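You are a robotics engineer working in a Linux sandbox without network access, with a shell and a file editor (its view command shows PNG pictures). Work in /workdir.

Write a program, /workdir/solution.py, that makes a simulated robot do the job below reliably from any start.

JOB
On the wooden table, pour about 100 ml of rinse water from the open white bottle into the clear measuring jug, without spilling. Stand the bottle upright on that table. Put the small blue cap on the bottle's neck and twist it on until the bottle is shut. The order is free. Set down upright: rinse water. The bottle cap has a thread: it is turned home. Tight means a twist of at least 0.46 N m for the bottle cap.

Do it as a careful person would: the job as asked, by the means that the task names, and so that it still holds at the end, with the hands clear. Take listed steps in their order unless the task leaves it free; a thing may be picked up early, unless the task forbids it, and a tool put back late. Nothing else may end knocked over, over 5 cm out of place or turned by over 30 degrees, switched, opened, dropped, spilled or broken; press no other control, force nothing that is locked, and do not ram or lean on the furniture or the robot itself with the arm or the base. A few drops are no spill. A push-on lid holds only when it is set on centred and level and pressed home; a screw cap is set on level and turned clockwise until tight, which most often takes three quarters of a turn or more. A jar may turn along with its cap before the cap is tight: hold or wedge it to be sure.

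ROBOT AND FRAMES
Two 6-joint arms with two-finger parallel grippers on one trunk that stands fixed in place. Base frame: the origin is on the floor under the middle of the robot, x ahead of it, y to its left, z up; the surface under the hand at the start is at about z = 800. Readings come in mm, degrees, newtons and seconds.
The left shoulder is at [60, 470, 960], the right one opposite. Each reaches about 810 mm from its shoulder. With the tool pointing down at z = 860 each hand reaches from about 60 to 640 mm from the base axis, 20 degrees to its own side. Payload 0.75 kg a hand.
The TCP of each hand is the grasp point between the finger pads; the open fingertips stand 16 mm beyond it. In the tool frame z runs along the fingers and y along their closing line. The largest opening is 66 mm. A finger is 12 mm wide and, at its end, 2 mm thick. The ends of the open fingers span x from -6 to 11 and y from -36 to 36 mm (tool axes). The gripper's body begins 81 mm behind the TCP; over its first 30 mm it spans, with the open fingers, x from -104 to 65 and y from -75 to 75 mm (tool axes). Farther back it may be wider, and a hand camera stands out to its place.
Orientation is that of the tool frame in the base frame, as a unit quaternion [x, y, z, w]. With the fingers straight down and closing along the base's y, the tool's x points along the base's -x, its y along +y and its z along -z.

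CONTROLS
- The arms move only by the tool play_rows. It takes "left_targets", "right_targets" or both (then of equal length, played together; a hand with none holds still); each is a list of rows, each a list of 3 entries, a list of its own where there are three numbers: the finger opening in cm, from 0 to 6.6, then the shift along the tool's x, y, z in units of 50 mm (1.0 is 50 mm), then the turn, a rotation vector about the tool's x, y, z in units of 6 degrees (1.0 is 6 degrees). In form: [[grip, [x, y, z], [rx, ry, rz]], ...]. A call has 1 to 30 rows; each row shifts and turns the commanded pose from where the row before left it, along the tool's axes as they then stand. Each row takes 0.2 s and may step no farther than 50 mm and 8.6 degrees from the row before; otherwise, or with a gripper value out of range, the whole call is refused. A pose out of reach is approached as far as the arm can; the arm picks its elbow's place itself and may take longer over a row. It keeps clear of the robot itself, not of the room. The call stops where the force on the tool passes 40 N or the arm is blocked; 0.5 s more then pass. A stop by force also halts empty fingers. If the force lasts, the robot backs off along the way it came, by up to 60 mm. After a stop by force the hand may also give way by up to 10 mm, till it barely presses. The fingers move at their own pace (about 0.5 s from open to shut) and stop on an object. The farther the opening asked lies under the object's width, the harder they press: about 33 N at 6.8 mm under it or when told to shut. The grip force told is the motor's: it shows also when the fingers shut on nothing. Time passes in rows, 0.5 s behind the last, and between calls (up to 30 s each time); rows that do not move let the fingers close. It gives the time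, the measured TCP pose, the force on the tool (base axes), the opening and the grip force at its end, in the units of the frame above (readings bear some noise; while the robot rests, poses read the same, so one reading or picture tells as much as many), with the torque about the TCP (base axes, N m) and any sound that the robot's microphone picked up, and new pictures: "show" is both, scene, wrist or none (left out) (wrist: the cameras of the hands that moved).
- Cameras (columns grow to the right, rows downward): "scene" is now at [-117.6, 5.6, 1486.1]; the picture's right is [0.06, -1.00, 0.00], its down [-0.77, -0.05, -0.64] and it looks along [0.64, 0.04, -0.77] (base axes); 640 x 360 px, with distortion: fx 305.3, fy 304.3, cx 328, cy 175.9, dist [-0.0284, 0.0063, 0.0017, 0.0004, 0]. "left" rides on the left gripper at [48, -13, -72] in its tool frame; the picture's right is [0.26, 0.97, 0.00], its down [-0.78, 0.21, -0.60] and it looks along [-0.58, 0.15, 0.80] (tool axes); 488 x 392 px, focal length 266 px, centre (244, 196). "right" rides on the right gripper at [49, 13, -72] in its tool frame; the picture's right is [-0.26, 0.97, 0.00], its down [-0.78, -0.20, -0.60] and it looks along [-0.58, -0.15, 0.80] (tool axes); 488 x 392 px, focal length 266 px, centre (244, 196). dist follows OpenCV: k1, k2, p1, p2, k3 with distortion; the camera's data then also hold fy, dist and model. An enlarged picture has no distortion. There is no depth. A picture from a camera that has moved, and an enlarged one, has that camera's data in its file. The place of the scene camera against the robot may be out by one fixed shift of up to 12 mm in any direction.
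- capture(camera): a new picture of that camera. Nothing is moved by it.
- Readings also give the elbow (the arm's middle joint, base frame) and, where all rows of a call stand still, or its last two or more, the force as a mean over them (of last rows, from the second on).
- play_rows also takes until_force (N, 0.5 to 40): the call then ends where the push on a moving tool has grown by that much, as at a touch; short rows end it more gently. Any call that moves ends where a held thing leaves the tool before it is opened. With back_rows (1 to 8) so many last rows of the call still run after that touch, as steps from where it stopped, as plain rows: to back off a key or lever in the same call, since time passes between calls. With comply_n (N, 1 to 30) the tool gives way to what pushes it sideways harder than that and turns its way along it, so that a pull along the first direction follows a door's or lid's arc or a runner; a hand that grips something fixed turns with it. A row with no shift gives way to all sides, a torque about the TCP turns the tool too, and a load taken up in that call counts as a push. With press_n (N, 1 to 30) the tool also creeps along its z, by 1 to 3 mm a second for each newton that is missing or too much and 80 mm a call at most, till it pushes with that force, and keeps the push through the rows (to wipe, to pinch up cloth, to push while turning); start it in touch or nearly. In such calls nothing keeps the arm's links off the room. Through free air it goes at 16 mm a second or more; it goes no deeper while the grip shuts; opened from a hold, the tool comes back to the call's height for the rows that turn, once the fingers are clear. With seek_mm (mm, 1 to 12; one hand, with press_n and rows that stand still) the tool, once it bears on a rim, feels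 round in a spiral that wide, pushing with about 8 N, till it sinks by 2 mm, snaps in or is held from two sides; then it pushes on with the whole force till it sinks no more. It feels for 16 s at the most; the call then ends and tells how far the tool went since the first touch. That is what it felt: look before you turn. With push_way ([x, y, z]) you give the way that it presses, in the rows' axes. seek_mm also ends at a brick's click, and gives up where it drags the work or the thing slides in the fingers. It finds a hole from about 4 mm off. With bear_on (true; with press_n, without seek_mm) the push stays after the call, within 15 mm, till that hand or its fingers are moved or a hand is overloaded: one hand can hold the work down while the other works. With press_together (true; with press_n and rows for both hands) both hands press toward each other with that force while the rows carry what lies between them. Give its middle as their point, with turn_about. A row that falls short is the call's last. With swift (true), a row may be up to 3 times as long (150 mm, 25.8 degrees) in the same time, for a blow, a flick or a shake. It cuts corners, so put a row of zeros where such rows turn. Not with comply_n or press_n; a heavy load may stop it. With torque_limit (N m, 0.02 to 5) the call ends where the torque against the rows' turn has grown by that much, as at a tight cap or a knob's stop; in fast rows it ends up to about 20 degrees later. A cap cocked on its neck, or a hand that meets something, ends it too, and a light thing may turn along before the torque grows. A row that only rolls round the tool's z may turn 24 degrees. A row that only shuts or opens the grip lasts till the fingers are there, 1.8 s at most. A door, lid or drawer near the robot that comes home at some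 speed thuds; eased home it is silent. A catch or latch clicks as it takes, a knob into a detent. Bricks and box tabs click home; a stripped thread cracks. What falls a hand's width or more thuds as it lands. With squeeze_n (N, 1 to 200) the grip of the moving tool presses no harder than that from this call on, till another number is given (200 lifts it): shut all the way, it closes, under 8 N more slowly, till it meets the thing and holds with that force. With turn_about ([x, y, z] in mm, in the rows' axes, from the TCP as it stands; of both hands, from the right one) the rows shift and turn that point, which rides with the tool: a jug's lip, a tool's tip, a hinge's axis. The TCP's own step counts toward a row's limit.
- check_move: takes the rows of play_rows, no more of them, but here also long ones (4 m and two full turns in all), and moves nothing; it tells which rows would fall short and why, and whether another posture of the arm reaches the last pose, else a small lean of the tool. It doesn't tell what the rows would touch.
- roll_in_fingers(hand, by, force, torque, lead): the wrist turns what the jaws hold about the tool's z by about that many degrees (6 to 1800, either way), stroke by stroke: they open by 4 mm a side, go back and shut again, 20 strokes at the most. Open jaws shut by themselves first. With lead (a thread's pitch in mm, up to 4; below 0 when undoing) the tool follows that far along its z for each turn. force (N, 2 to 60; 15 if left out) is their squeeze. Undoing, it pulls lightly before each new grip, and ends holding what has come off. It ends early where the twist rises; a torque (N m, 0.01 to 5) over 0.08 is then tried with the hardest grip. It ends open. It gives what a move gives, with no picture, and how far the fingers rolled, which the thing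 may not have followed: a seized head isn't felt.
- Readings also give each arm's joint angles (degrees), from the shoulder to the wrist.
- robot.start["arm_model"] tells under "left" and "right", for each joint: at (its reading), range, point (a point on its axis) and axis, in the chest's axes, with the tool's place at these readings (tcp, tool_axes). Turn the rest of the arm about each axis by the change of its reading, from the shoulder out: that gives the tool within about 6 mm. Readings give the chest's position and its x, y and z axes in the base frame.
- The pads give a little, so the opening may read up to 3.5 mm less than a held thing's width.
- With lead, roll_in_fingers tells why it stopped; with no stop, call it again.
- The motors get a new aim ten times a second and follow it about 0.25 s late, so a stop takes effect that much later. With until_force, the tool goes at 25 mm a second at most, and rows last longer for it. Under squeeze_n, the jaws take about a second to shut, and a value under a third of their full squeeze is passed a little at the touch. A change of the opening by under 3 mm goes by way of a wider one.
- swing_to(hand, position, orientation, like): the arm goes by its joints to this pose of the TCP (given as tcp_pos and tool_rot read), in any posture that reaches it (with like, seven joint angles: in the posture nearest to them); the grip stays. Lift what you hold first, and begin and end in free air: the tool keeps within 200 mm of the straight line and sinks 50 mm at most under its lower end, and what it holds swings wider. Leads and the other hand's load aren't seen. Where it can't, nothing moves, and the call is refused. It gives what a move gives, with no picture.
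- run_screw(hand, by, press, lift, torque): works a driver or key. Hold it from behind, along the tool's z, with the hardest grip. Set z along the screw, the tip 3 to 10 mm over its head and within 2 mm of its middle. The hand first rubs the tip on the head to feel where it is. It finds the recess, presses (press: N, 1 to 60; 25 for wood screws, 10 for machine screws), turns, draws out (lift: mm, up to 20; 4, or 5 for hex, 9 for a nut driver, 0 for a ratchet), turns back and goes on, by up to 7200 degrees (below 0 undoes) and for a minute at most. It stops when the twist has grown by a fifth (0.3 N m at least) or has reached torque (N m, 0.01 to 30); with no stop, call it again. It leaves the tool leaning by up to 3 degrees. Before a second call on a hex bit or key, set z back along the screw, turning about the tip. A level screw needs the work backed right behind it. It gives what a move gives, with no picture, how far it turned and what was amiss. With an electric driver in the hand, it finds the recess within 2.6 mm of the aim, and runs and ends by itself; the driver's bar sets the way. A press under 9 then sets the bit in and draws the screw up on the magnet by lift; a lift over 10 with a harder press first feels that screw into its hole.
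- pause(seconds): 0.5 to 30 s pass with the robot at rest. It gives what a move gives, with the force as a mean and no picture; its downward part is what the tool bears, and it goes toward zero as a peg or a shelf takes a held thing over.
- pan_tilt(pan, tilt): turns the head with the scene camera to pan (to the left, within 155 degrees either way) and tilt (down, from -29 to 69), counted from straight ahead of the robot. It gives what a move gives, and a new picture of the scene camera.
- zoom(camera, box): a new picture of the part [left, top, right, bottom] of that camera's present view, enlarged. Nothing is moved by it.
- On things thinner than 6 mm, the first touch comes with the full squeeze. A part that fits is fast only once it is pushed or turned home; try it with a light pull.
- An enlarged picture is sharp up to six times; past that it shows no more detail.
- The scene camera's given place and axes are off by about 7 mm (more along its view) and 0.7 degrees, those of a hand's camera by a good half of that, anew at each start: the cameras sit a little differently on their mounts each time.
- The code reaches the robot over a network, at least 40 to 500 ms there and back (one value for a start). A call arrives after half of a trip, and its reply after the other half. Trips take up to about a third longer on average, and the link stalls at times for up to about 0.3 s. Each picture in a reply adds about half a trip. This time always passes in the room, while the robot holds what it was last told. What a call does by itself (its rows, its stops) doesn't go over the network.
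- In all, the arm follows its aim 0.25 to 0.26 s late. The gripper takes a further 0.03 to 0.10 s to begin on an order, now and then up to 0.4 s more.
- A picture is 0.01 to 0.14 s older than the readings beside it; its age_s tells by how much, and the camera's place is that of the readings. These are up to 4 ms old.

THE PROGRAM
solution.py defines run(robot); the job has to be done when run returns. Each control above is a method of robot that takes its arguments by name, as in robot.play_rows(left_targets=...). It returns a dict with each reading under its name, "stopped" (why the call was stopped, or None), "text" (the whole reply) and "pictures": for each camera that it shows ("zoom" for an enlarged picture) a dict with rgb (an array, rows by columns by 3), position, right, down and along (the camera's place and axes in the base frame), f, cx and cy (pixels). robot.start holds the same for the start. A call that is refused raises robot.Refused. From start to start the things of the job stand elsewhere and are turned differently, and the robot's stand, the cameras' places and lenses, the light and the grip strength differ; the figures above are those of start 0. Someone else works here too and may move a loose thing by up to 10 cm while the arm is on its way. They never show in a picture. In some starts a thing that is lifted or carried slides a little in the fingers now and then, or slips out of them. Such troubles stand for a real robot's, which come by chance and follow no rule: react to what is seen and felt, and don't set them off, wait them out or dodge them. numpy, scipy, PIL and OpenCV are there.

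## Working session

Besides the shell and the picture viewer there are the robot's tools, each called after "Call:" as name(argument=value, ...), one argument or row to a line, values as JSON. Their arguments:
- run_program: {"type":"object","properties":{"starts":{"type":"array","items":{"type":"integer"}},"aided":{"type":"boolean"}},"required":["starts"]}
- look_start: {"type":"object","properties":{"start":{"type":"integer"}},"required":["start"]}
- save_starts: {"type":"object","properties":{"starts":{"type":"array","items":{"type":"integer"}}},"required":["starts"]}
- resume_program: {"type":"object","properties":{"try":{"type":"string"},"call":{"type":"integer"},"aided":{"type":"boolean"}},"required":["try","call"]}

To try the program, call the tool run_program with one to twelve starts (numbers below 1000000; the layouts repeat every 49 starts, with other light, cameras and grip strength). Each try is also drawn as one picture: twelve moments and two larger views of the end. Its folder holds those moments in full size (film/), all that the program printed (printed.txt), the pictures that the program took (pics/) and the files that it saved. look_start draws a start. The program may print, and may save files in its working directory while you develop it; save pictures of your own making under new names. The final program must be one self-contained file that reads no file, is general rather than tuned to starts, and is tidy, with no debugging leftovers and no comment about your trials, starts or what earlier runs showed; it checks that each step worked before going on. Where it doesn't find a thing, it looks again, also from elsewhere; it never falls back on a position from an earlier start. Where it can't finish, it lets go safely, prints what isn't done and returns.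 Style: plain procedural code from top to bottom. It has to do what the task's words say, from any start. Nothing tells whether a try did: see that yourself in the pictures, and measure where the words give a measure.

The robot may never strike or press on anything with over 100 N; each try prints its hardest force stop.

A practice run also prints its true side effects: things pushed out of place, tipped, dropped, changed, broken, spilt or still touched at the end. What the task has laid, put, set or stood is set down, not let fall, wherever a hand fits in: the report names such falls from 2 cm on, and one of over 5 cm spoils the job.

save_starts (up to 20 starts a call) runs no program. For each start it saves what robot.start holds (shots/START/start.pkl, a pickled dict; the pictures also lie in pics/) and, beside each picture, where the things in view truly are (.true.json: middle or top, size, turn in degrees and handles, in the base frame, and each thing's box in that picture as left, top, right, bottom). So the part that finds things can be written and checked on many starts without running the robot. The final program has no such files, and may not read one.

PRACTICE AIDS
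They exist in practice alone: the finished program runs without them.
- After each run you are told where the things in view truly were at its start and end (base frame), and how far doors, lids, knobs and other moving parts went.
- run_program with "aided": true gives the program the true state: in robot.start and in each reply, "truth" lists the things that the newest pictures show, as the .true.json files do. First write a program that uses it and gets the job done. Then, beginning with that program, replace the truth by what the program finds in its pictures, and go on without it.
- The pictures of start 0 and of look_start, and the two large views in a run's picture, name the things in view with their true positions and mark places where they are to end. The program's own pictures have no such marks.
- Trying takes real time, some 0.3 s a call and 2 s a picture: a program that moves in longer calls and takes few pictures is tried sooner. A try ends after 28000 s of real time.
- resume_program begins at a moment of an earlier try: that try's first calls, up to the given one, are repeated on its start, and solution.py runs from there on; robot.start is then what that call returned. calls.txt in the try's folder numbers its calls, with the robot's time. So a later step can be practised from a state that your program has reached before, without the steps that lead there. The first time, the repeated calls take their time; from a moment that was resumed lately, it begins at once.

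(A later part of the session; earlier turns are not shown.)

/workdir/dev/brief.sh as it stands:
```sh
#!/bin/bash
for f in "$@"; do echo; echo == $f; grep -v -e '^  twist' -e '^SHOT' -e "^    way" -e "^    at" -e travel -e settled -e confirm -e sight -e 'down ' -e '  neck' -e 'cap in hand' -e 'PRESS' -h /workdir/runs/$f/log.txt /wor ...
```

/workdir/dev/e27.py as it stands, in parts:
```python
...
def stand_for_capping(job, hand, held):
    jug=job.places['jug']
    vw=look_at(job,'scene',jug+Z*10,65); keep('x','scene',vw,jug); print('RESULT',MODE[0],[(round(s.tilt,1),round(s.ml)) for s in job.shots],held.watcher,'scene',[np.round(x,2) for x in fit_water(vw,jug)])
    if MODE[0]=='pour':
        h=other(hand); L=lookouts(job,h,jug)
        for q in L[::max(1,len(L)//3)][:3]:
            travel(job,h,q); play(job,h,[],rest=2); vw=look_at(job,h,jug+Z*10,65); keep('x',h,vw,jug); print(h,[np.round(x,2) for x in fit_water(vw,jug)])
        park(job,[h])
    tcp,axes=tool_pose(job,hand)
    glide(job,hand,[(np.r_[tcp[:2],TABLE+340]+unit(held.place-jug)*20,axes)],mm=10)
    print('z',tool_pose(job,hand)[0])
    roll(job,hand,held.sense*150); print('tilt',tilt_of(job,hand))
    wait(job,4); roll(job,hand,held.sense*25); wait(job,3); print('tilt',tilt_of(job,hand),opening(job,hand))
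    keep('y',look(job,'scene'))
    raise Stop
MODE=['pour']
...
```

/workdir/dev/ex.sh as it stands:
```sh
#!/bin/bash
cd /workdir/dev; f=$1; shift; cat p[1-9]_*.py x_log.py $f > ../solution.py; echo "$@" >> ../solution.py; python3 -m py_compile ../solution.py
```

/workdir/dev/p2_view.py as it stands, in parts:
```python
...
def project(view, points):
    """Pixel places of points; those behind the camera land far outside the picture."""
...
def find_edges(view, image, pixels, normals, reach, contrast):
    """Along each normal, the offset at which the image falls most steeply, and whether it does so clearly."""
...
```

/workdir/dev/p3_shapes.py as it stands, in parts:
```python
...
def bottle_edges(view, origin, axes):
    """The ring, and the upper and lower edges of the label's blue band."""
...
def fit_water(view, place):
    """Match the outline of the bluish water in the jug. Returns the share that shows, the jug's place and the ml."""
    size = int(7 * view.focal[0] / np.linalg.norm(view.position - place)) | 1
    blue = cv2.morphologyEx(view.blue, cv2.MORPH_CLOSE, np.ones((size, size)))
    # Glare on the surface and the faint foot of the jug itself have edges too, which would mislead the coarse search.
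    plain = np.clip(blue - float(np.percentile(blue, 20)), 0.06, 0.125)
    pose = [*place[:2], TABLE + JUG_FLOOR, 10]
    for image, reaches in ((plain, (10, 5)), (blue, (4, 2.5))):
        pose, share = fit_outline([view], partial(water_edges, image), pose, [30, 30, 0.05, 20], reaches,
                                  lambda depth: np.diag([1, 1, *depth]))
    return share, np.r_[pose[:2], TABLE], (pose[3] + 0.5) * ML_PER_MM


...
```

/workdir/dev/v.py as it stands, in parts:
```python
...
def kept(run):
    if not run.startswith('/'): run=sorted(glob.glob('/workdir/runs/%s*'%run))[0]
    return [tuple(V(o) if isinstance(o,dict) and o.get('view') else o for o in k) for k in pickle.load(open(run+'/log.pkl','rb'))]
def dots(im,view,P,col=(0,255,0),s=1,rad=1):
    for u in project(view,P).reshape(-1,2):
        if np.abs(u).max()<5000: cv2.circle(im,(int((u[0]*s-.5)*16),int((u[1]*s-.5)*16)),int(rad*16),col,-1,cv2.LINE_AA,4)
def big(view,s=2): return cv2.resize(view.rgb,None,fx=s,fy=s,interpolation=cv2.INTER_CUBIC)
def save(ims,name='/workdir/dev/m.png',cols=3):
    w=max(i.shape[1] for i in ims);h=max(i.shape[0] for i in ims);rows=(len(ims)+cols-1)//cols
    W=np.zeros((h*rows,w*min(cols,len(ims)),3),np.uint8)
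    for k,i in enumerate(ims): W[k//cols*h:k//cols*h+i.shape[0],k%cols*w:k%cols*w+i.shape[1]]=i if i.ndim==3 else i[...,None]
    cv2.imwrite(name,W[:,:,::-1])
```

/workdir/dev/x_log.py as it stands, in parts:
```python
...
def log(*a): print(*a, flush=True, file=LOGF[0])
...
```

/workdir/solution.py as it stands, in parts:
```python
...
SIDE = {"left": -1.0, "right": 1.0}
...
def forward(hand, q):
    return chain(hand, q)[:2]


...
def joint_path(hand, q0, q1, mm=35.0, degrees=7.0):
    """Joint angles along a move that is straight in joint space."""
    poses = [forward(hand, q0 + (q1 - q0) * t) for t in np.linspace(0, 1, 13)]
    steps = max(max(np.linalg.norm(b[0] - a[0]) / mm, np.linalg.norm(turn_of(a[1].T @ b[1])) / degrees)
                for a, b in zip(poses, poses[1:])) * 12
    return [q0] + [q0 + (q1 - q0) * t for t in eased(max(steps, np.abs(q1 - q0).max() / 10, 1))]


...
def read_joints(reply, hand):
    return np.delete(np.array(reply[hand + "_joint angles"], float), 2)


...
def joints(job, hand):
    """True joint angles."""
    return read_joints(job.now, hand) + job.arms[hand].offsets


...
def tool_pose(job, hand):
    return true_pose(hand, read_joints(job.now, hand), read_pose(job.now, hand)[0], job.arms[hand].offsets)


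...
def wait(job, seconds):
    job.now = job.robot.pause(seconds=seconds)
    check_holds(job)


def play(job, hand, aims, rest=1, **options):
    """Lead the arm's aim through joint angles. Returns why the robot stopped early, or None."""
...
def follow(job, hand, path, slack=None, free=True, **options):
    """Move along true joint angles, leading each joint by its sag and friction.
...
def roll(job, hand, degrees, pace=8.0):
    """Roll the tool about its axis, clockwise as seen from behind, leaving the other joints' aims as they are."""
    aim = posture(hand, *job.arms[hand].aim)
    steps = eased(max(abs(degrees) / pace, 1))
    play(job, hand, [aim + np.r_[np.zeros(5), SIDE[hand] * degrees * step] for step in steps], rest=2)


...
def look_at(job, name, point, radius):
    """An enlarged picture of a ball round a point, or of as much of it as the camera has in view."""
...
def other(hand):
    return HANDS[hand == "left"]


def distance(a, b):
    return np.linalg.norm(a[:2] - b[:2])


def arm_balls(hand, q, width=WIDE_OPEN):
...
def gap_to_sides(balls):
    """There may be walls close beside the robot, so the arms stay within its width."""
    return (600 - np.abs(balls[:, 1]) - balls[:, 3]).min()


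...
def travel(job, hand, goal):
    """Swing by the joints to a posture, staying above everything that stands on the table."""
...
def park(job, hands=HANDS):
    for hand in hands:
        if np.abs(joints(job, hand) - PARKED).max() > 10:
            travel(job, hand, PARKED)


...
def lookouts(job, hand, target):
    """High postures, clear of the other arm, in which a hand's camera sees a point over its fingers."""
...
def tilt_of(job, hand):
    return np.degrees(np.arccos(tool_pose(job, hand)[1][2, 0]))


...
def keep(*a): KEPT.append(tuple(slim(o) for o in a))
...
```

```bash
cd /workdir
sed -i 's/(pose\[3\] + 0.5) \* ML_PER_MM/(pose[3] - 0.9) * ML_PER_MM/' dev/p3_shapes.py && python3 - <<'EOF'
p='/workdir/dev/e27.py'; s=open(p).read()
s=s.replace('''    roll(job,hand,held.sense*150); print('tilt',tilt_of(job,hand))
    wait(job,4); roll(job,hand,held.sense*25);''','''    q=joints(job,hand); goal=max((q+[d,0,0,0,0,0] for d in (22,-22)),key=lambda g: distance(forward(hand,g)[0],jug)-1000*(gap_to_sides(arm_balls(hand,g))<0))
    follow(job,hand,joint_path(hand,q,goal,15)); sg=-SIDE[hand]*np.sign(read_joints(job.now,hand)[5]); print('away',distance(tool_pose(job,hand)[0],jug))
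    roll(job,hand,sg*150); print('tilt',tilt_of(job,hand))
    wait(job,4); roll(job,hand,sg*25);''')
s=s.replace("for q in L[::max(1,len(L)//3)][:3]:","for q in L[::max(1,len(L)//4)][:4]:")
s=s.replace("    vw=look_at(job,'scene',jug+Z*10,65); keep('x','scene',vw,jug); print('RESULT'","    vw=look_at(job,'scene',jug+Z*10,65); print('RESULT'")
s=s.replace("""    if MODE[0]=='pour':
        h=other(hand); L=lookouts(job,h,jug)
        for q in L[::max(1,len(L)//4)][:4]:
            travel(job,h,q); play(job,h,[],rest=2); vw=look_at(job,h,jug+Z*10,65); keep('x',h,vw,jug); print(h,[np.round(x,2) for x in fit_water(vw,jug)])
        park(job,[h])
""","")
s=s.replace("""    roll(job,hand,sg*150)""","""    vw=look_at(job,'scene',jug+Z*10,65); keep('x','scene',vw,jug); print('scene',[np.round(x,2) for x in fit_water(vw,jug)])
    if MODE[0]=='pour':
        h=other(hand); L=lookouts(job,h,jug)
        for q in L[::max(1,len(L)//3)][:3]:
            travel(job,h,q); play(job,h,[],rest=2); vw=look_at(job,h,jug+Z*10,65); keep('x',h,vw,jug); print(h,[np.round(x,2) for x in fit_water(vw,jug)])
        park(job,[h])
    roll(job,hand,sg*150)""") if False else s.replace("""    roll(job,hand,sg*150)""","""    vw=look_at(job,'scene',jug+Z*10,65); keep('x','scene',vw,jug); print('scene',[np.round(x,2) for x in fit_water(vw,jug)])
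    roll(job,hand,sg*150)""")
open(p,'w').write(s)
EOF
dev/ex.sh e27.py "REF=[]"; tail -32 solution.py
```

```text
    try: (globals().get('experiment') or main)(Counting(robot))
    except Exception: print(traceback.format_exc())
    print('cpu',round(time.process_time()),'wall',round(time.time()-T0),'calls',CALLS[0])
    pickle.dump(KEPT,open('log.pkl','wb'))


class Stop(Exception): pass
def stand_for_capping(job, hand, held):
    jug=job.places['jug']
    vw=look_at(job,'scene',jug+Z*10,65); print('RESULT',MODE[0],[(round(s.tilt,1),round(s.ml)) for s in job.shots],held.watcher,'scene',[np.round(x,2) for x in fit_water(vw,jug)])
    tcp,axes=tool_pose(job,hand)
    glide(job,hand,[(np.r_[tcp[:2],TABLE+340]+unit(held.place-jug)*20,axes)],mm=10)
    print('z',tool_pose(job,hand)[0])
    q=joints(job,hand); goal=max((q+[d,0,0,0,0,0] for d in (22,-22)),key=lambda g: distance(forward(hand,g)[0],jug)-1000*(gap_to_sides(arm_balls(hand,g))<0))
    follow(job,hand,joint_path(hand,q,goal,15)); sg=-SIDE[hand]*np.sign(read_joints(job.now,hand)[5]); print('away',distance(tool_pose(job,hand)[0],jug))
    vw=look_at(job,'scene',jug+Z*10,65); keep('x','scene',vw,jug); print('scene',[np.round(x,2) for x in fit_water(vw,jug)])
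    roll(job,hand,sg*150); print('tilt',tilt_of(job,hand))
    wait(job,4); roll(job,hand,sg*25); wait(job,3); print('tilt',tilt_of(job,hand),opening(job,hand))
    keep('y',look(job,'scene'))
    raise Stop
MODE=['pour']
def experiment(robot):
    LOGF[0]=open('log.txt','w')
    for n in REF:
        d=pickle.load(open(f'/workdir/shots/{n}/start.pkl','rb'))
        if np.abs(np.array(d['left_tcp_pos'])-robot.start['left_tcp_pos']).max()<.3 and np.abs(np.array(d['right_tcp_pos'])-robot.start['right_tcp_pos']).max()<.3: MODE[0]='ref'
    if MODE[0]=='ref':
        def pour_shots(job,hand,plan,attempt): job.shots.append(SimpleNamespace(tilt=0,ml=100))
        globals()['pour_shots']=pour_shots
    try: main(robot)
    except Stop: pass
REF=[]
```

Call:
run_program(
  starts=[30,35,37,38,39,40,41,42,43,45,47,48],
  aided=true,
)

```text
start 30: the program ran to its end; ended at 1048 s after 576 calls; force stops 0; side effects: water bottle tipped; spilled 303 ml or g; water bottle is still touched; something was spilt; picture: runs/054_start30/film.png
truly, at the start (base frame, mm): rinse water bottle middle [581.0, 148.0, 894.0], turned -32.0 degrees; measuring jug middle [685.0, -135.0, 872.0], turned -124.0 degrees; ring stand top [1000.0, 100.0, 800.0], turned -90.0 degrees; bottle cap middle [570.0, 230.0, 808.0], turned -90.0 degrees
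truly, at the end (base frame, mm): rinse water bottle middle [345.0, 85.0, 1228.0], turned 116.0 degrees; measuring jug middle [685.0, -135.0, 872.0], turned -124.0 degrees; ring stand top [1000.0, 100.0, 800.0], turned -90.0 degrees; bottle cap middle [570.0, 230.0, 808.0], turned -90.0 degrees
RESULT pour [(81.9, 43), (83.1, 82), (83.1, 92), (83.2, 99)] left scene [0.17, array([ 692.28, -139.43,  800.  ]), 38.16]
z [ 524.73256815  -64.67519007 1138.02657088]
away 411.7688094122128
scene [0.36, array([ 692.25, -128.24,  800.  ]), 87.62]
tilt 149.31330759515652
tilt 174.33933386673507 29.3
cpu 126 wall 1546 calls 576

start 35: the program ran to its end; ended at 248 s after 140 calls; force stops 0; side effects: water bottle tipped; spilled 291 ml or g; water bottle is still touched; something was spilt; picture: runs/054_start35/film.png
truly, at the start (base frame, mm): rinse water bottle middle [612.0, -24.0, 894.0], turned -115.0 degrees; measuring jug middle [452.0, -266.0, 872.0], turned 14.0 degrees; ring stand top [900.0, 50.0, 800.0], turned -90.0 degrees
truly, at the end (base frame, mm): rinse water bottle middle [330.0, 47.0, 1227.0], turned 125.0 degrees; measuring jug middle [452.0, -266.0, 872.0], turned 14.0 degrees; ring stand top [900.0, 50.0, 800.0], turned -90.0 degrees; bottle cap middle [470.0, 180.0, 808.0], turned -90.0 degrees
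RESULT pour [(81.8, 53), (85.0, 105)] left scene [0.0, array([ 440.96, -268.46,  800.  ]), -122.36]
z [ 508.83022725  -99.34676041 1135.11375896]
away 324.8942425576726
scene [0.49, array([ 440.67, -267.83,  800.  ]), 109.99]
tilt 151.01617188281745
tilt 176.42069402896428 29.3
cpu 30 wall 594 calls 140

start 37: the program ran to its end; ended at 359 s after 161 calls; force stops 0; side effects: water bottle tipped; spilled 296 ml or g; water bottle is still touched; something was spilt; picture: runs/054_start37/film.png
truly, at the start (base frame, mm): rinse water bottle middle [543.0, 112.0, 894.0], turned 122.0 degrees; measuring jug middle [563.0, -188.0, 872.0], turned 11.0 degrees; ring stand top [850.0, 50.0, 800.0], turned -90.0 degrees; bottle cap middle [420.0, 180.0, 808.0], turned -90.0 degrees
truly, at the end (base frame, mm): rinse water bottle middle [281.0, 110.0, 1232.0], turned -49.0 degrees; measuring jug middle [563.0, -188.0, 872.0], turned 11.0 degrees; ring stand top [850.0, 50.0, 800.0], turned -90.0 degrees; bottle cap middle [420.0, 180.0, 808.0], turned -90.0 degrees
RESULT pour [(81.8, 44), (85.3, 103)] left scene [0.35, array([ 544.47, -188.16,  800.  ]), 103.76]
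z [ 483.78279845  -18.17943086 1134.59605991]
away 397.8704157149259
scene [0.9, array([ 545.54, -188.  ,  800.  ]), 99.93]
tilt 150.517988482672
tilt 176.284555717865 29.6
cpu 31 wall 650 calls 161

start 38: the program ran to its end; ended at 268 s after 93 calls; force stops 0; side effects: none; picture: runs/054_start38/film.png
truly, at the start (base frame, mm): rinse water bottle middle [370.0, -50.0, 894.0], turned 100.0 degrees; measuring jug middle [474.0, -260.0, 872.0], turned 159.0 degrees; ring stand top [950.0, 50.0, 800.0], turned -90.0 degrees
truly, at the end (base frame, mm): rinse water bottle middle [370.0, -50.0, 894.0], turned 100.0 degrees; measuring jug middle [474.0, -260.0, 872.0], turned 159.0 degrees; ring stand top [950.0, 50.0, 800.0], turned -90.0 degrees
Not done: the water is not poured and the bottle is not shut, because the bottle was not found standing on the table.
cpu 28 wall 271 calls 93

start 39: the program ran to its end; ended at 237 s after 135 calls; force stops 0; side effects: water bottle tipped; spilled 279 ml or g; water bottle is still touched; something was spilt; picture: runs/054_start39/film.png
truly, at the start (base frame, mm): rinse water bottle middle [413.0, -25.0, 894.0], turned 46.0 degrees; measuring jug middle [444.0, -278.0, 872.0], turned -155.0 degrees; ring stand top [900.0, 50.0, 800.0], turned -90.0 degrees
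truly, at the end (base frame, mm): rinse water bottle middle [324.0, 42.0, 1229.0], turned -44.0 degrees; measuring jug middle [444.0, -278.0, 872.0], turned -155.0 degrees; ring stand top [900.0, 50.0, 800.0], turned -90.0 degrees; bottle cap middle [470.0, 180.0, 808.0], turned -90.0 degrees
RESULT pour [(81.8, 36), (86.4, 112)] left scene [0.43, array([ 460.38, -275.59,  800.  ]), 115.76]
z [ 502.24414981  -99.53997003 1135.53774852]
away 341.06558959179966
scene [0.52, array([ 461.26, -276.79,  800.  ]), 107.39]
tilt 150.6965422835453
tilt 175.78774317495757 28.9
cpu 31 wall 584 calls 135

start 40: the program ran to its end; ended at 270 s after 132 calls; force stops 0; side effects: water bottle tipped; spilled 285 ml or g; water bottle is still touched; something was spilt; picture: runs/054_start40/film.png
truly, at the start (base frame, mm): rinse water bottle middle [373.0, 29.0, 894.0], turned -43.0 degrees; measuring jug middle [340.0, -205.0, 872.0], turned -78.0 degrees; ring stand top [900.0, 100.0, 800.0], turned -90.0 degrees; bottle cap middle [470.0, 230.0, 808.0], turned -90.0 degrees
truly, at the end (base frame, mm): rinse water bottle middle [130.0, 60.0, 1232.0], turned 79.0 degrees; measuring jug middle [340.0, -205.0, 872.0], turned -78.0 degrees; ring stand top [900.0, 100.0, 800.0], turned -90.0 degrees
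RESULT pour [(81.7, 54), (84.9, 107)] left scene [0.67, array([ 344.62, -188.83,  800.  ]), 109.55]
z [ 328.44904377   -8.3423656  1135.64504814]
away 315.4269339836297
scene [0.87, array([ 344.52, -188.85,  800.  ]), 110.09]
tilt 151.61715637147103
tilt 176.7161731020662 29.2
cpu 30 wall 699 calls 132

start 41: the program ran to its end; ended at 245 s after 126 calls; force stops 0; side effects: water bottle tipped; spilled 306 ml or g; water bottle is still touched; something was spilt; picture: runs/054_start41/film.png
truly, at the start (base frame, mm): rinse water bottle middle [660.0, 74.0, 894.0], turned 166.0 degrees; measuring jug middle [422.0, -148.0, 872.0], turned -137.0 degrees; ring stand top [950.0, 100.0, 800.0], turned -90.0 degrees; bottle cap middle [520.0, 230.0, 808.0], turned -90.0 degrees
truly, at the end (base frame, mm): rinse water bottle middle [623.0, 224.0, 1230.0], turned -175.0 degrees; measuring jug middle [422.0, -148.0, 872.0], turned -137.0 degrees; ring stand top [950.0, 100.0, 800.0], turned -90.0 degrees; bottle cap middle [520.0, 230.0, 808.0], turned -90.0 degrees
RESULT pour [(81.6, 34), (85.4, 94)] right scene [0.89, array([ 437.5 , -138.76,  800.  ]), 84.76]
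z [ 492.2484413    33.27618989 1139.82064162]
away 412.0723347563733
scene [0.88, array([ 437.45, -138.78,  800.  ]), 85.0]
tilt 149.4466241338555
tilt 174.8978117236113 29.3
cpu 29 wall 564 calls 126

start 42: the program ran to its end; ended at 367 s after 164 calls; force stops 0; side effects: water bottle tipped; spilled 292 ml or g; water bottle is still touched; something was spilt; picture: runs/054_start42/film.png
truly, at the start (base frame, mm): rinse water bottle middle [646.0, 172.0, 894.0], turned 129.0 degrees; measuring jug middle [586.0, -246.0, 872.0], turned -64.0 degrees; ring stand top [950.0, 50.0, 800.0], turned -90.0 degrees; bottle cap middle [520.0, 180.0, 808.0], turned -90.0 degrees
truly, at the end (base frame, mm): rinse water bottle middle [366.0, 112.0, 1226.0], turned -73.0 degrees; measuring jug middle [586.0, -246.0, 872.0], turned -63.0 degrees; ring stand top [950.0, 50.0, 800.0], turned -90.0 degrees; bottle cap middle [520.0, 180.0, 808.0], turned -90.0 degrees
RESULT pour [(81.7, 41), (85.5, 103)] left scene [0.54, array([ 595.04, -237.79,  800.  ]), 31.15]
z [ 571.32337408  -54.71690845 1129.16185482]
away 398.59332191761615
scene [0.97, array([ 583.29, -234.32,  800.  ]), 102.24]
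tilt 150.80384458876313
tilt 175.74917008629117 29.7
cpu 33 wall 630 calls 164

start 43: the program ran to its end; ended at 238 s after 126 calls; force stops 0; side effects: water bottle tipped; spilled 301 ml or g; water bottle is still touched; something was spilt; picture: runs/054_start43/film.png
truly, at the start (base frame, mm): rinse water bottle middle [418.0, 82.0, 894.0], turned 137.0 degrees; measuring jug middle [425.0, -93.0, 872.0], turned 140.0 degrees; ring stand top [950.0, 150.0, 800.0], turned -90.0 degrees
truly, at the end (base frame, mm): rinse water bottle middle [639.0, 256.0, 1223.0], turned -171.0 degrees; measuring jug middle [425.0, -93.0, 872.0], turned 141.0 degrees; ring stand top [950.0, 150.0, 800.0], turned -90.0 degrees; bottle cap middle [520.0, 280.0, 808.0], turned -90.0 degrees
RESULT pour [(81.5, 37), (85.8, 104)] right scene [0.83, array([ 434.19, -102.15,  800.  ]), 94.17]
z [ 516.06336719   59.03707389 1130.49930968]
away 416.35661544822693
scene [0.89, array([ 434.2 , -102.22,  800.  ]), 93.92]
tilt 149.2629836958054
tilt 174.33229240671935 29.1
cpu 28 wall 544 calls 126

start 45: the program ran to its end; ended at 378 s after 162 calls; force stops 0; side effects: none; picture: runs/054_start45/film.png
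truly, at the start (base frame, mm): rinse water bottle middle [656.0, 124.0, 894.0], turned -95.0 degrees; measuring jug middle [534.0, -212.0, 872.0], turned -6.0 degrees; ring stand top [950.0, 50.0, 800.0], turned -90.0 degrees; bottle cap middle [520.0, 180.0, 808.0], turned -90.0 degrees
truly, at the end (base frame, mm): rinse water bottle middle [586.0, 62.0, 894.0], turned -94.0 degrees; measuring jug middle [534.0, -212.0, 872.0], turned -6.0 degrees; ring stand top [950.0, 50.0, 800.0], turned -90.0 degrees
Not done: the water is not poured and the bottle is not shut, because the bottle was not found standing on the table.
cpu 37 wall 365 calls 162

start 47: the program ran to its end; ended at 250 s after 131 calls; force stops 0; side effects: water bottle tipped; spilled 299 ml or g; water bottle is still touched; something was spilt; picture: runs/054_start47/film.png
truly, at the start (base frame, mm): rinse water bottle middle [541.0, -72.0, 894.0], turned -111.0 degrees; measuring jug middle [332.0, -161.0, 872.0], turned 159.0 degrees; ring stand top [850.0, 50.0, 800.0], turned -90.0 degrees; bottle cap middle [420.0, 180.0, 808.0], turned -90.0 degrees
truly, at the end (base frame, mm): rinse water bottle middle [386.0, -19.0, 1229.0], turned -51.0 degrees; measuring jug middle [332.0, -161.0, 872.0], turned 159.0 degrees; ring stand top [850.0, 50.0, 800.0], turned -90.0 degrees; bottle cap middle [420.0, 180.0, 808.0], turned -90.0 degrees
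RESULT pour [(81.9, 51), (85.0, 102)] left scene [0.81, array([ 346.63, -167.13,  800.  ]), 103.63]
z [ 528.84678499 -177.91651008 1135.02252847]
away 148.6839845229699
scene [0.84, array([ 346.7 , -166.98,  800.  ]), 102.01]
tilt 151.48935899327307
tilt 177.1459621219784 29.1
cpu 27 wall 567 calls 131

start 48: the program ran to its end; ended at 440 s after 216 calls; force stops 0; side effects: water bottle tipped; spilled 290 ml or g; water bottle is still touched; something was spilt; picture: runs/054_start48/film.png
truly, at the start (base frame, mm): rinse water bottle middle [584.0, 28.0, 894.0], turned 10.0 degrees; measuring jug middle [582.0, -121.0, 872.0], turned 178.0 degrees; ring stand top [1000.0, 50.0, 800.0], turned -90.0 degrees
truly, at the end (base frame, mm): rinse water bottle middle [252.0, 68.0, 1229.0], turned 138.0 degrees; measuring jug middle [582.0, -121.0, 872.0], turned 178.0 degrees; ring stand top [1000.0, 50.0, 800.0], turned -90.0 degrees
RESULT pour [(81.6, 75), (83.2, 108)] left scene [0.16, array([ 599.81, -119.24,  800.  ]), 77.35]
z [ 437.30201546  -46.62347374 1135.26448079]
away 400.93090690202905
scene [0.36, array([ 598.54, -127.05,  800.  ]), 106.96]
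tilt 149.33634521005789
tilt 174.23728891214225 29.3
cpu 39 wall 857 calls 216
```

```bash
cd /workdir; for s in 38 45; do echo == $s; grep -v '    way' runs/054_start$s/log.txt | cut -c1-170 | tail -32; done; dev/brief.sh 054_start30 | cut -c1-250
```

```text
== 38
  travel left [16. 28. 42. 65. 78. 85.] [10]
  travel left [ 15. -19. 116.  89.  42.  55.] [10]
  travel left [ 40. -15. 105.   0.  85.  -5.] [10]
  travel left [  65.  -11.  108.  -85.   36. -115.] [10]
  travel left [  66.   28.   38.  -76.   84. -115.] [10]
  travel left [62. 16. 46.  4. 96. 65.] [10]
  travel left [  0. -12.  80.   0. 100.   0.] [10]
  travel right [ 17.  18.  45.   0. 100. -85.] [10]
  travel right [16. 28. 42. 65. 78. 85.] [10]
  travel right [ 15. -19. 116.  89.  42.  55.] [10]
  travel right [ 40. -15. 105.   0.  85.  -5.] [10]
  travel right [  65.  -11.  108.  -85.   36. -115.] [10]
  travel right [  66.   28.   38.  -76.   84. -115.] [10]
  travel right [62. 16. 46.  4. 96. 65.] [10]
  travel right [  0. -12.  80.   0. 100.   0.] [10]
calibrated 0.24 [ 0.53 -0.73 -0.71 -6.79  2.85 -9.46] [-0.04  0.6  -0.51 -0.59  3.34 -0.39] [-0.11  0.16 -0.26  1.13  2.52 -0.29]
CHECKPOINT calibrated call 57 clock 146.8 cpu 24 wall 170
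  confirm bottle scene 0.58 [361.7 -47.3 800. ]
  confirm bottle scene 0.56 [361.7 -47.3 800. ]
  travel left [  68.   34.   55.  -53.   76. -101.] [10]
  travel left [ 4. 28. 66. 53. 73. 98.] [-45, 9]
  travel left [  58.    8.   96.  -52.   44. -109.] [-29, 9]
  travel left [ 15.   5. 100.  52.  42. 110.] [-19, 9]
  travel left [ 78.  -6. 120. -76.  57. -76.] [-46, 9]
  travel left [  0. -12.  80.   0. 100.   0.] [10]
  travel right [ 11.  38.  48.  51.  76. 106.] [10]
  travel right [ 21.  12.  89.  48.  42. 115.] [10]
  confirm bottle right 0.27 [363.  -46.9 800. ]
  travel right [  61.   15.   85.  -49.   45. -114.] [-13, 9]
  travel right [ 85.  36.  58. -66.  84. -88.] [10]
  travel right [ 13.   0.  79.  39.  65. 128.] [8, 9]
  travel right [  0. -12.  80.   0. 100.   0.] [10]
== 45
  sight bottle left 0.93 [657.2 112.4 985.2] [ 0.3 -0.2 -1.6]
  settled left 6 [-0.   0.9 -0.4 -0.1 -0.1  0.3] [ 0.1  -1.21 -0.21 -0.3   0.69 -0.18]
  sight bottle left 0.96 [656.9 112.2 985.1] [-0.3 -0.1 -0.1]
  settled left 0 [-0.3  0.7 -0.5 -0.1 -0.1  0.3] [ 0.1  -1.21 -0.21 -0.3   0.69 -0.18]
  settled left 0 [-0.3  0.7 -0.5 -0.1 -0.1  0.3] [ 0.1  -1.21 -0.21 -0.3   0.69 -0.18]
gripped left 30.1 32.8 232.6
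  in hand left 0.97 [-0.1 -0.8 -2.2  0.1 -0. ] slide 2.2 opening 30.1 232.6
  confirm jug scene 0.99 [ 514.1 -216.3  800. ]
  carried 0 False [  0.1  -1.1 -22. ]
  in hand left 0.93 [ 0.1 -0.9 -0.5  0.  -0.1] slide 2.6 opening 29.8 234.8
  carried 1 True [ -0.    0.8 -12.4]
  in hand left 0.97 [ 0.1 -0.8 -5.6  0.1 -0.2] slide 8.3 opening 28.9 237.6
  down 6 6.9
  down 11 3.7
  travel left [  0. -12.  80.   0. 100.   0.] [10]
  confirm bottle scene 0.53 [586.7  52.7 800. ]
  confirm bottle scene 0.52 [586.7  52.6 800. ]
  confirm bottle scene 0.51 [586.7  52.6 800. ]
  confirm bottle scene 0.53 [586.8  52.6 800. ]
  confirm bottle scene 0.5 [586.7  52.6 800. ]
  travel left [ 77.  19.  80. -55.  75. -89.] [10]
  travel left [ 1. 13. 89. 56. 73. 87.] [-43, 9]
  travel left [  68.   -6.  113.  -56.   48. -100.] [-36, 9]
  travel left [ 12. -10. 117.  56.  45. 102.] [-26, 9]
  travel left [ 96. -16. 130. -72.  69. -72.] [-53, -26, -70, 9]
  travel left [  0. -12.  80.   0. 100.   0.] [10]
  travel right [13. 26. 69. 54. 74. 96.] [10]
  travel right [ 79.  31.  60. -53.  76. -99.] [-41, 9]
  travel right [ 24.   2. 103.  53.  43. 108.] [-23, 9]
  travel right [  70.    5.   99.  -53.   45. -107.] [-19, 9]
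  travel right [ 91.  -8. 122. -75.  59. -75.] [10]
  travel right [  0. -12.  80.   0. 100.   0.] [10]

== 054_start30

calibrated 0.22 [ 0.29 0.89 0.37 0.38 -3.04 6.41] [-0.84 -0.29 0.09 3.75 -0.83 -0.99] [-2.2 -0.8 0.87 4.7 0.69 -1.79]
CHECKPOINT calibrated call 55 clock 138.2 cpu 24 wall 156
move 0.0 (ease=0.70, hand='left', grip=(ease=1.0, place=([582.87, 144.10, 800. ]), yaw=-71.93), end=(ease=0.70, place=([540., 80., 800.]), yaw=-69.09))
gripped left 29.9 31.8 160.1 [0.4|29.9] c0 [1.1|30.1] c0 [1.1|30.1] c1 [1.7|30.0]
pour plan (ease=0.40, hand='right', grip=(ease=0.61, place=([543.06, 74.86, 800. ]), yaw=68.44), end=(place=([541.75, -69.20, 800. ]), yaw=68.47, sense=-1, watcher='left', , ease=0.57)) 194.9
gripped right 30.6 31.8 213.1 [-0.1|30.6] c0d [0.8|30.6] c1 [3.6|30.5] c1 [3.6|30.5] c2 [3.6|30.5] [3.7|30.5] SW SW [4.0|30.2]
 tilted 81.5 81.92 [-32.3 12.5 243.5] 30.2 30.1 249.4 L=43.6 L=41.6 [4.3|30.1]
 draw back 0.37 0.81 SW [11.1|28.6]
pour plan (ease=0.50, hand='right', grip=(ease=0.88, place=([554.90, -49.95, 800. ]), yaw=60.32), end=(place=([543.21, -68.85, 800. ]), yaw=68.44, sense=-1, watcher='left', , ease=0.54)) 286.2
gripped right 30.4 31.9 310.5 [0.7|30.4] c0 [1.0|30.4] c0 [1.0|30.4] c1 [1.0|30.4] [1.0|30.4] SW SW [4.5|29.7]
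 draw back 0.36 0.82 SW [4.9|29.5]
pour plan (ease=0.61, hand='right', grip=(ease=0.92, place=([550.68, -68.59, 800. ]), yaw=59.28), end=(place=([537.35, -68.66, 800. ]), yaw=68.72, sense=-1, watcher='left', , ease=0.64)) 397.7
gripped right 30.1 31.8 418.1 [0.6|30.1] c0 [1.4|30.1] c0 [1.4|30.1] c1 [1.5|30.1] [1.5|30.1] SW SW [4.2|29.7]
 tilted 82.6 83.09 [-31. 15.3 237.4] 29.7 29.5 452.9 L=82.1 L=82.0 [5.1|29.2]
 draw back 0.32 0.76
STOPPED right stopped in row 12 (right hand): the held thing left the tool; the commanded pose is now th 464.3 [-1.3, -0.1, 0.8] [ 19.9 49.9 54. 87.3 84.1 124.7]
DROPPED 464.3
pour plan (ease=0.54, hand='right', grip=(ease=1.0, place=([ 504.16, -100.05 , 800. ]), yaw=69.79), end=(place=([544.39, -69.90, 800. ]), yaw=68.30, sense=-1, watcher='left', , ease=0.54)) 510.8
gripped right 30.5 32.0 534.5 [-0.9|30.5] c0 [-0.7|30.5] c0 [-0.7|30.5] c1 [-0.7|30.5] [-0.7|30.5] SW SW [13.6|28.4]
 draw back 0.39 0.83 SW [20.4|28.3]
pour plan (ease=0.54, hand='right', grip=(ease=0.91, place=([550.29, -61.67, 800. ]), yaw=59.78), end=(place=([542.15, -69.82 , 800. ]), yaw=68.41, sense=-1, watcher='left', , ease=0.57)) 590.9
gripped right 30.3 31.9 620.8 [0.4|30.3] c0 [0.9|30.3] c0 [0.9|30.3] c1 [1.0|30.3] [1.0|30.3] SW SW [5.0|29.3]
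 draw back 0.39 0.83 SW [5.1|29.3]
pour plan (ease=0.54, hand='right', grip=(ease=0.92, place=([548.88, -66.69, 800. ]), yaw=59.52), end=(place=([543.78, -71.30, 800. ]), yaw=68.21, sense=-1, watcher='left', , ease=0.57)) 718.4
gripped right 30.0 32.1 745.7 [1.7|30.0] c0 [2.3|30.1] c0 [2.4|30.1] c1 [2.6|29.9] [2.7|29.9] SW SW [10.0|28.4]
 draw back 0.39 0.84 SW [10.0|28.4]
pour plan (ease=0.54, hand='right', grip=(ease=0.91, place=([553.58, -64.49, 800. ]), yaw=59.40), end=(place=([542.72, -70.01, 800. ]), yaw=68.37, sense=-1, watcher='left', , ease=0.57)) 807.3
gripped right 30.6 32.7 840.3 [-0.3|30.6] c0 [0.4|30.6] c0 [0.4|30.6] c1 [5.2|29.5] [5.2|29.5] [5.2|29.5]
pour plan (ease=0.53, hand='right', grip=(ease=0.92, place=([550.69, -67.06, 800. ]), yaw=59.39), end=(place=([544.04, -71.36, 800. ]), yaw=68.20, sense=-1, watcher='left', , ease=0.56)) 920.1
gripped right 30.2 32.0 949.2 [0.4|30.2] c0 [1.0|30.2] c0 [1.0|30.2] c1 [1.0|30.2] [1.0|30.2] SW SW [1.3|30.2]
 tilted 82.6 83.08 [-33.2 11.8 237.4] 30.2 30.1 984.8 L=92.2 L=91.7 [1.2|30.1]
 tilted 83.18 83.21 [-31.7 11.8 234.7] 30.1 30.1 1000.2 L=99.1 L=98.4
 draw back 0.37 0.80 SW
RESULT pour [(81.9, 43), (83.1, 82), (83.1, 92), (83.2, 99)] left scene [0.17, ([ 692.28, -139.43, 800. ]), 38.16]
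z [ 524.73 -64.67 1138.02]
away 411.76
scene [0.36, ([ 692.25, -128.24, 800. ]), 87.62]
tilt 149.31
tilt 174.33 29.3
cpu 126 wall 1546 calls 576
```

View /workdir/runs/054_start38/film.png

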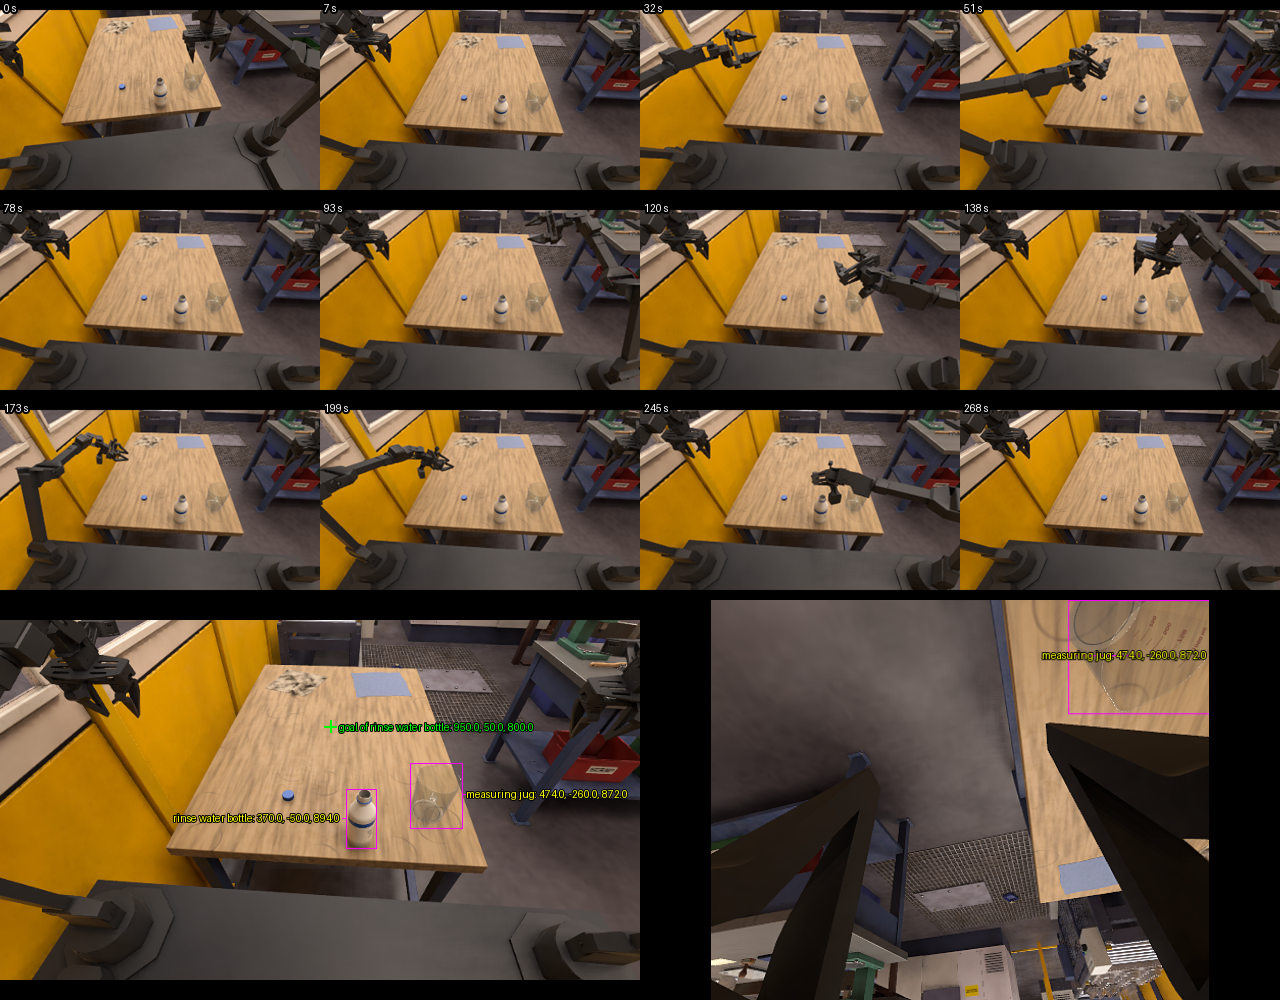

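```bash
cd /workdir/dev && cat > t54.py <<'EOF'
from v import *
ims=[]
for run,idx in (('054_start38',[0,2]),('054_start45',[0,-1])):
    K=[k for k in kept(run) if k[0]=='confirm' and k[1]=='bottle']
    for i in idx:
        _,thing,cam,vw,place,found,share=K[i]
        s=620/vw.size[0]; im=big(vw,s); o=found+Z*188; out=[]
        for pts,n,img,c in bottle_edges(vw,o,np.eye(3)):
            px=project(vw,o+pts); off,clear=find_edges(vw,img,px,n,2.5,c)
            dots(im,vw,o+pts[clear],(0,255,0),s,1); dots(im,vw,o+pts[~clear],(255,0,0),s,1); out.append((len(pts),int(clear.sum()),np.round(off[clear].mean(),1)))
        print(run,cam,round(share,2),out)
        ims.append(im); ims.append(cv2.resize(np.clip(vw.blue*400+128,0,255).astype(np.uint8),None,fx=s,fy=s))
save(ims,cols=2)
EOF
python3 t54.py; cd ..; cat runs/04[67]_*/log.txt runs/05[24]_*/log.txt | grep 'confirm bottle scene' | awk '{printf "%.1f\n", int($4*20)/20+0.0001}' | sort | uniq -c; for r in runs/04[67]_* runs/05[24]_*; do echo -n "$(grep 'confirm bottle scene' $r/log.txt | head -1 | awk '{print $4}') "; done
```

```text
054_start38 scene 0.58 [(56, 49, 0.6), (38, 34, 0.1), (38, 32, -1.6)]
054_start38 right 0.27 [(56, 18, -0.1), (36, 20, 0.0), (36, 12, -1.0)]
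054_start45 scene 0.51 [(54, 48, 0.8), (40, 37, 0.0), (40, 30, -1.4)]
054_start45 scene 0.5 [(55, 49, 0.8), (40, 36, 0.0), (40, 29, -1.3)]
      3 0.0
      1 0.4
     19 0.5
     23 0.6
     48 0.7
     41 0.8
     99 0.9
      6 1.0
0.79 0.74 0.92 0.96 0.71 0.95 0.95 0.96 0.91 0.68 0.93 0.71 0.59 0.72 0.91 0.91 0.76 0.8 0.9 0.67 0.91 0.88 0.77 0.72 0.83 0.89 0.65 0.9 0.89 0.91 0.78 0.92 0.75 0.72 0.9 0.79 0.88 0.71 0.93 0.58 0.77 0.74 0.71 0.91 0.85 0.51 0.94 0.9 
```

View /workdir/dev/m.png

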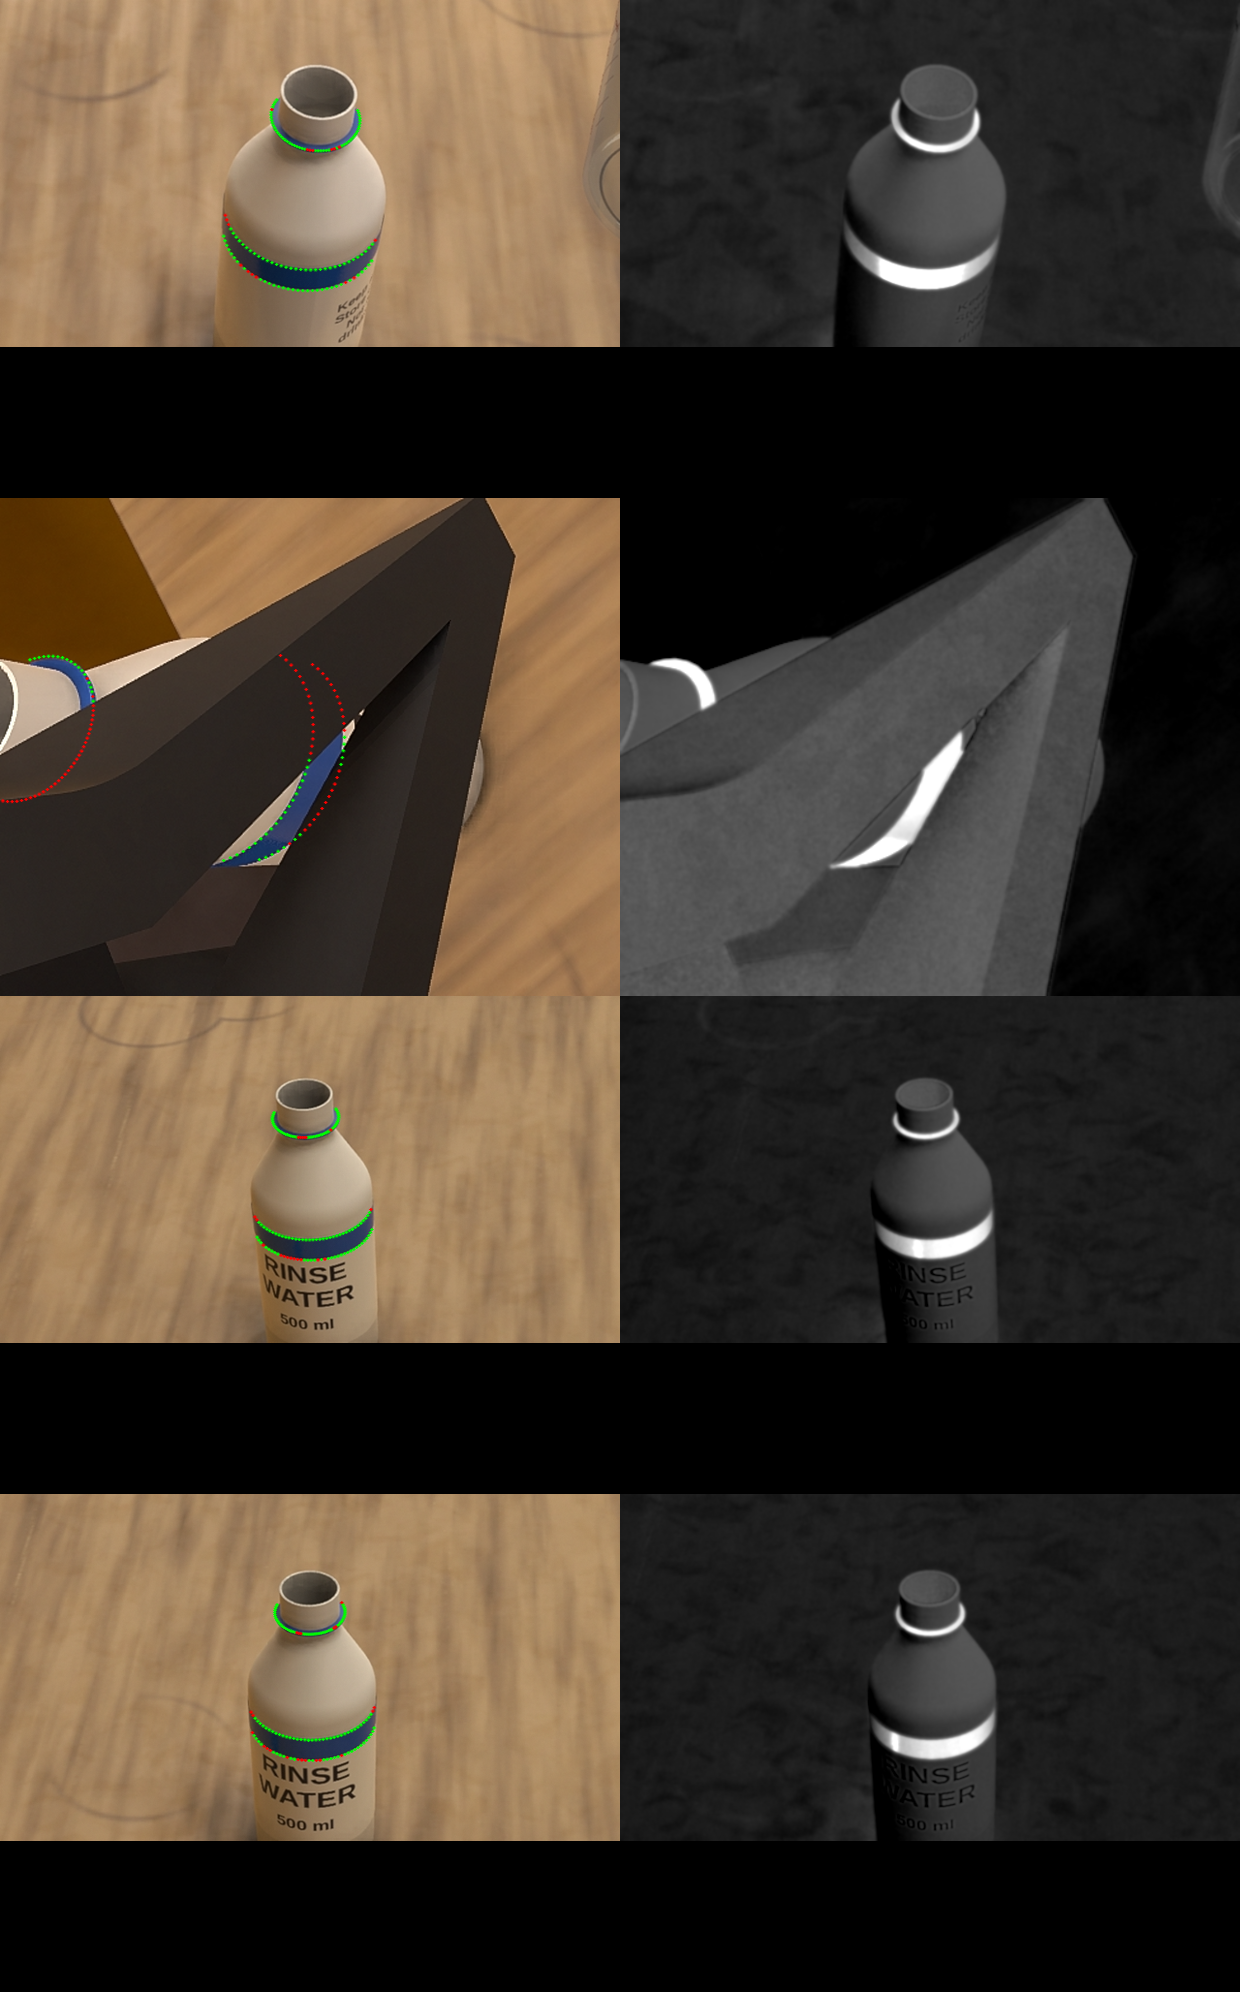

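```bash
cd /workdir && cat > dev/hist.py <<'EOF'
import sys,glob,re,collections
import numpy as np
H=collections.defaultdict(list)
for pat in sys.argv[1:]:
  for r in sorted(glob.glob('/workdir/runs/%s*/log.txt'%pat)):
    for l in open(r):
        w=l.split()
        if not w: continue
        if w[0] in('confirm','sight'): H[w[0],w[1],'scene' if w[2]=='scene' else 'hand'].append(float(w[3]))
        elif w[:2]==['in','hand']: H['in hand',].append(float(w[3]))
        elif w[:3]==['cap','in','hand']: H['cap in hand',].append(float(w[3]))
        elif w[0] in('neck','final'): H[w[0],].append(float(w[1]))
        elif w[0]=='level': H['level','scene' if w[1]=='scene' else 'hand'].append(float(w[-2]))
print(' '*28,' '.join('%4.1f'%x for x in np.arange(0,1,.1)))
for k in sorted(H): print('%-28s'%' '.join(k),' '.join('%4d'%c for c in np.histogram(H[k],np.r_[np.arange(0,.95,.1)-1e-6,1.1])[0]))
EOF
python3 dev/hist.py 046 047 052 054
```

```text
                              0.0  0.1  0.2  0.3  0.4  0.5  0.6  0.7  0.8  0.9
cap in hand                     0    0    0    0    1   18   33   78   33    0
confirm bottle hand             0    1    1    5    2    2    1    1    0    0
confirm bottle scene            3    0    0    0    4   25   28   61   47   72
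confirm cap hand                1    0    0    0    1    4    5    6    6    3
confirm cap scene               7    1   13    3    4    3    6   27   87   49
confirm jug hand                0    4    3   11    4    2    2    2   15   30
confirm jug scene               3   14   54   36   50   16   37   54   60  209
final                           0    0    0    0    0   10   11    2    0    0
in hand                         0    0    0    0    0    0    2    2   29  570
level hand                      0    0    0    0    0    0    0    0   55  141
neck                            0    0    0    0    0    0    0    0    1   68
sight bottle hand               0    0    0    0    0    0    0    2   13  294
sight cap hand                  0    0    0    0    0    0    0    1   36   13
```

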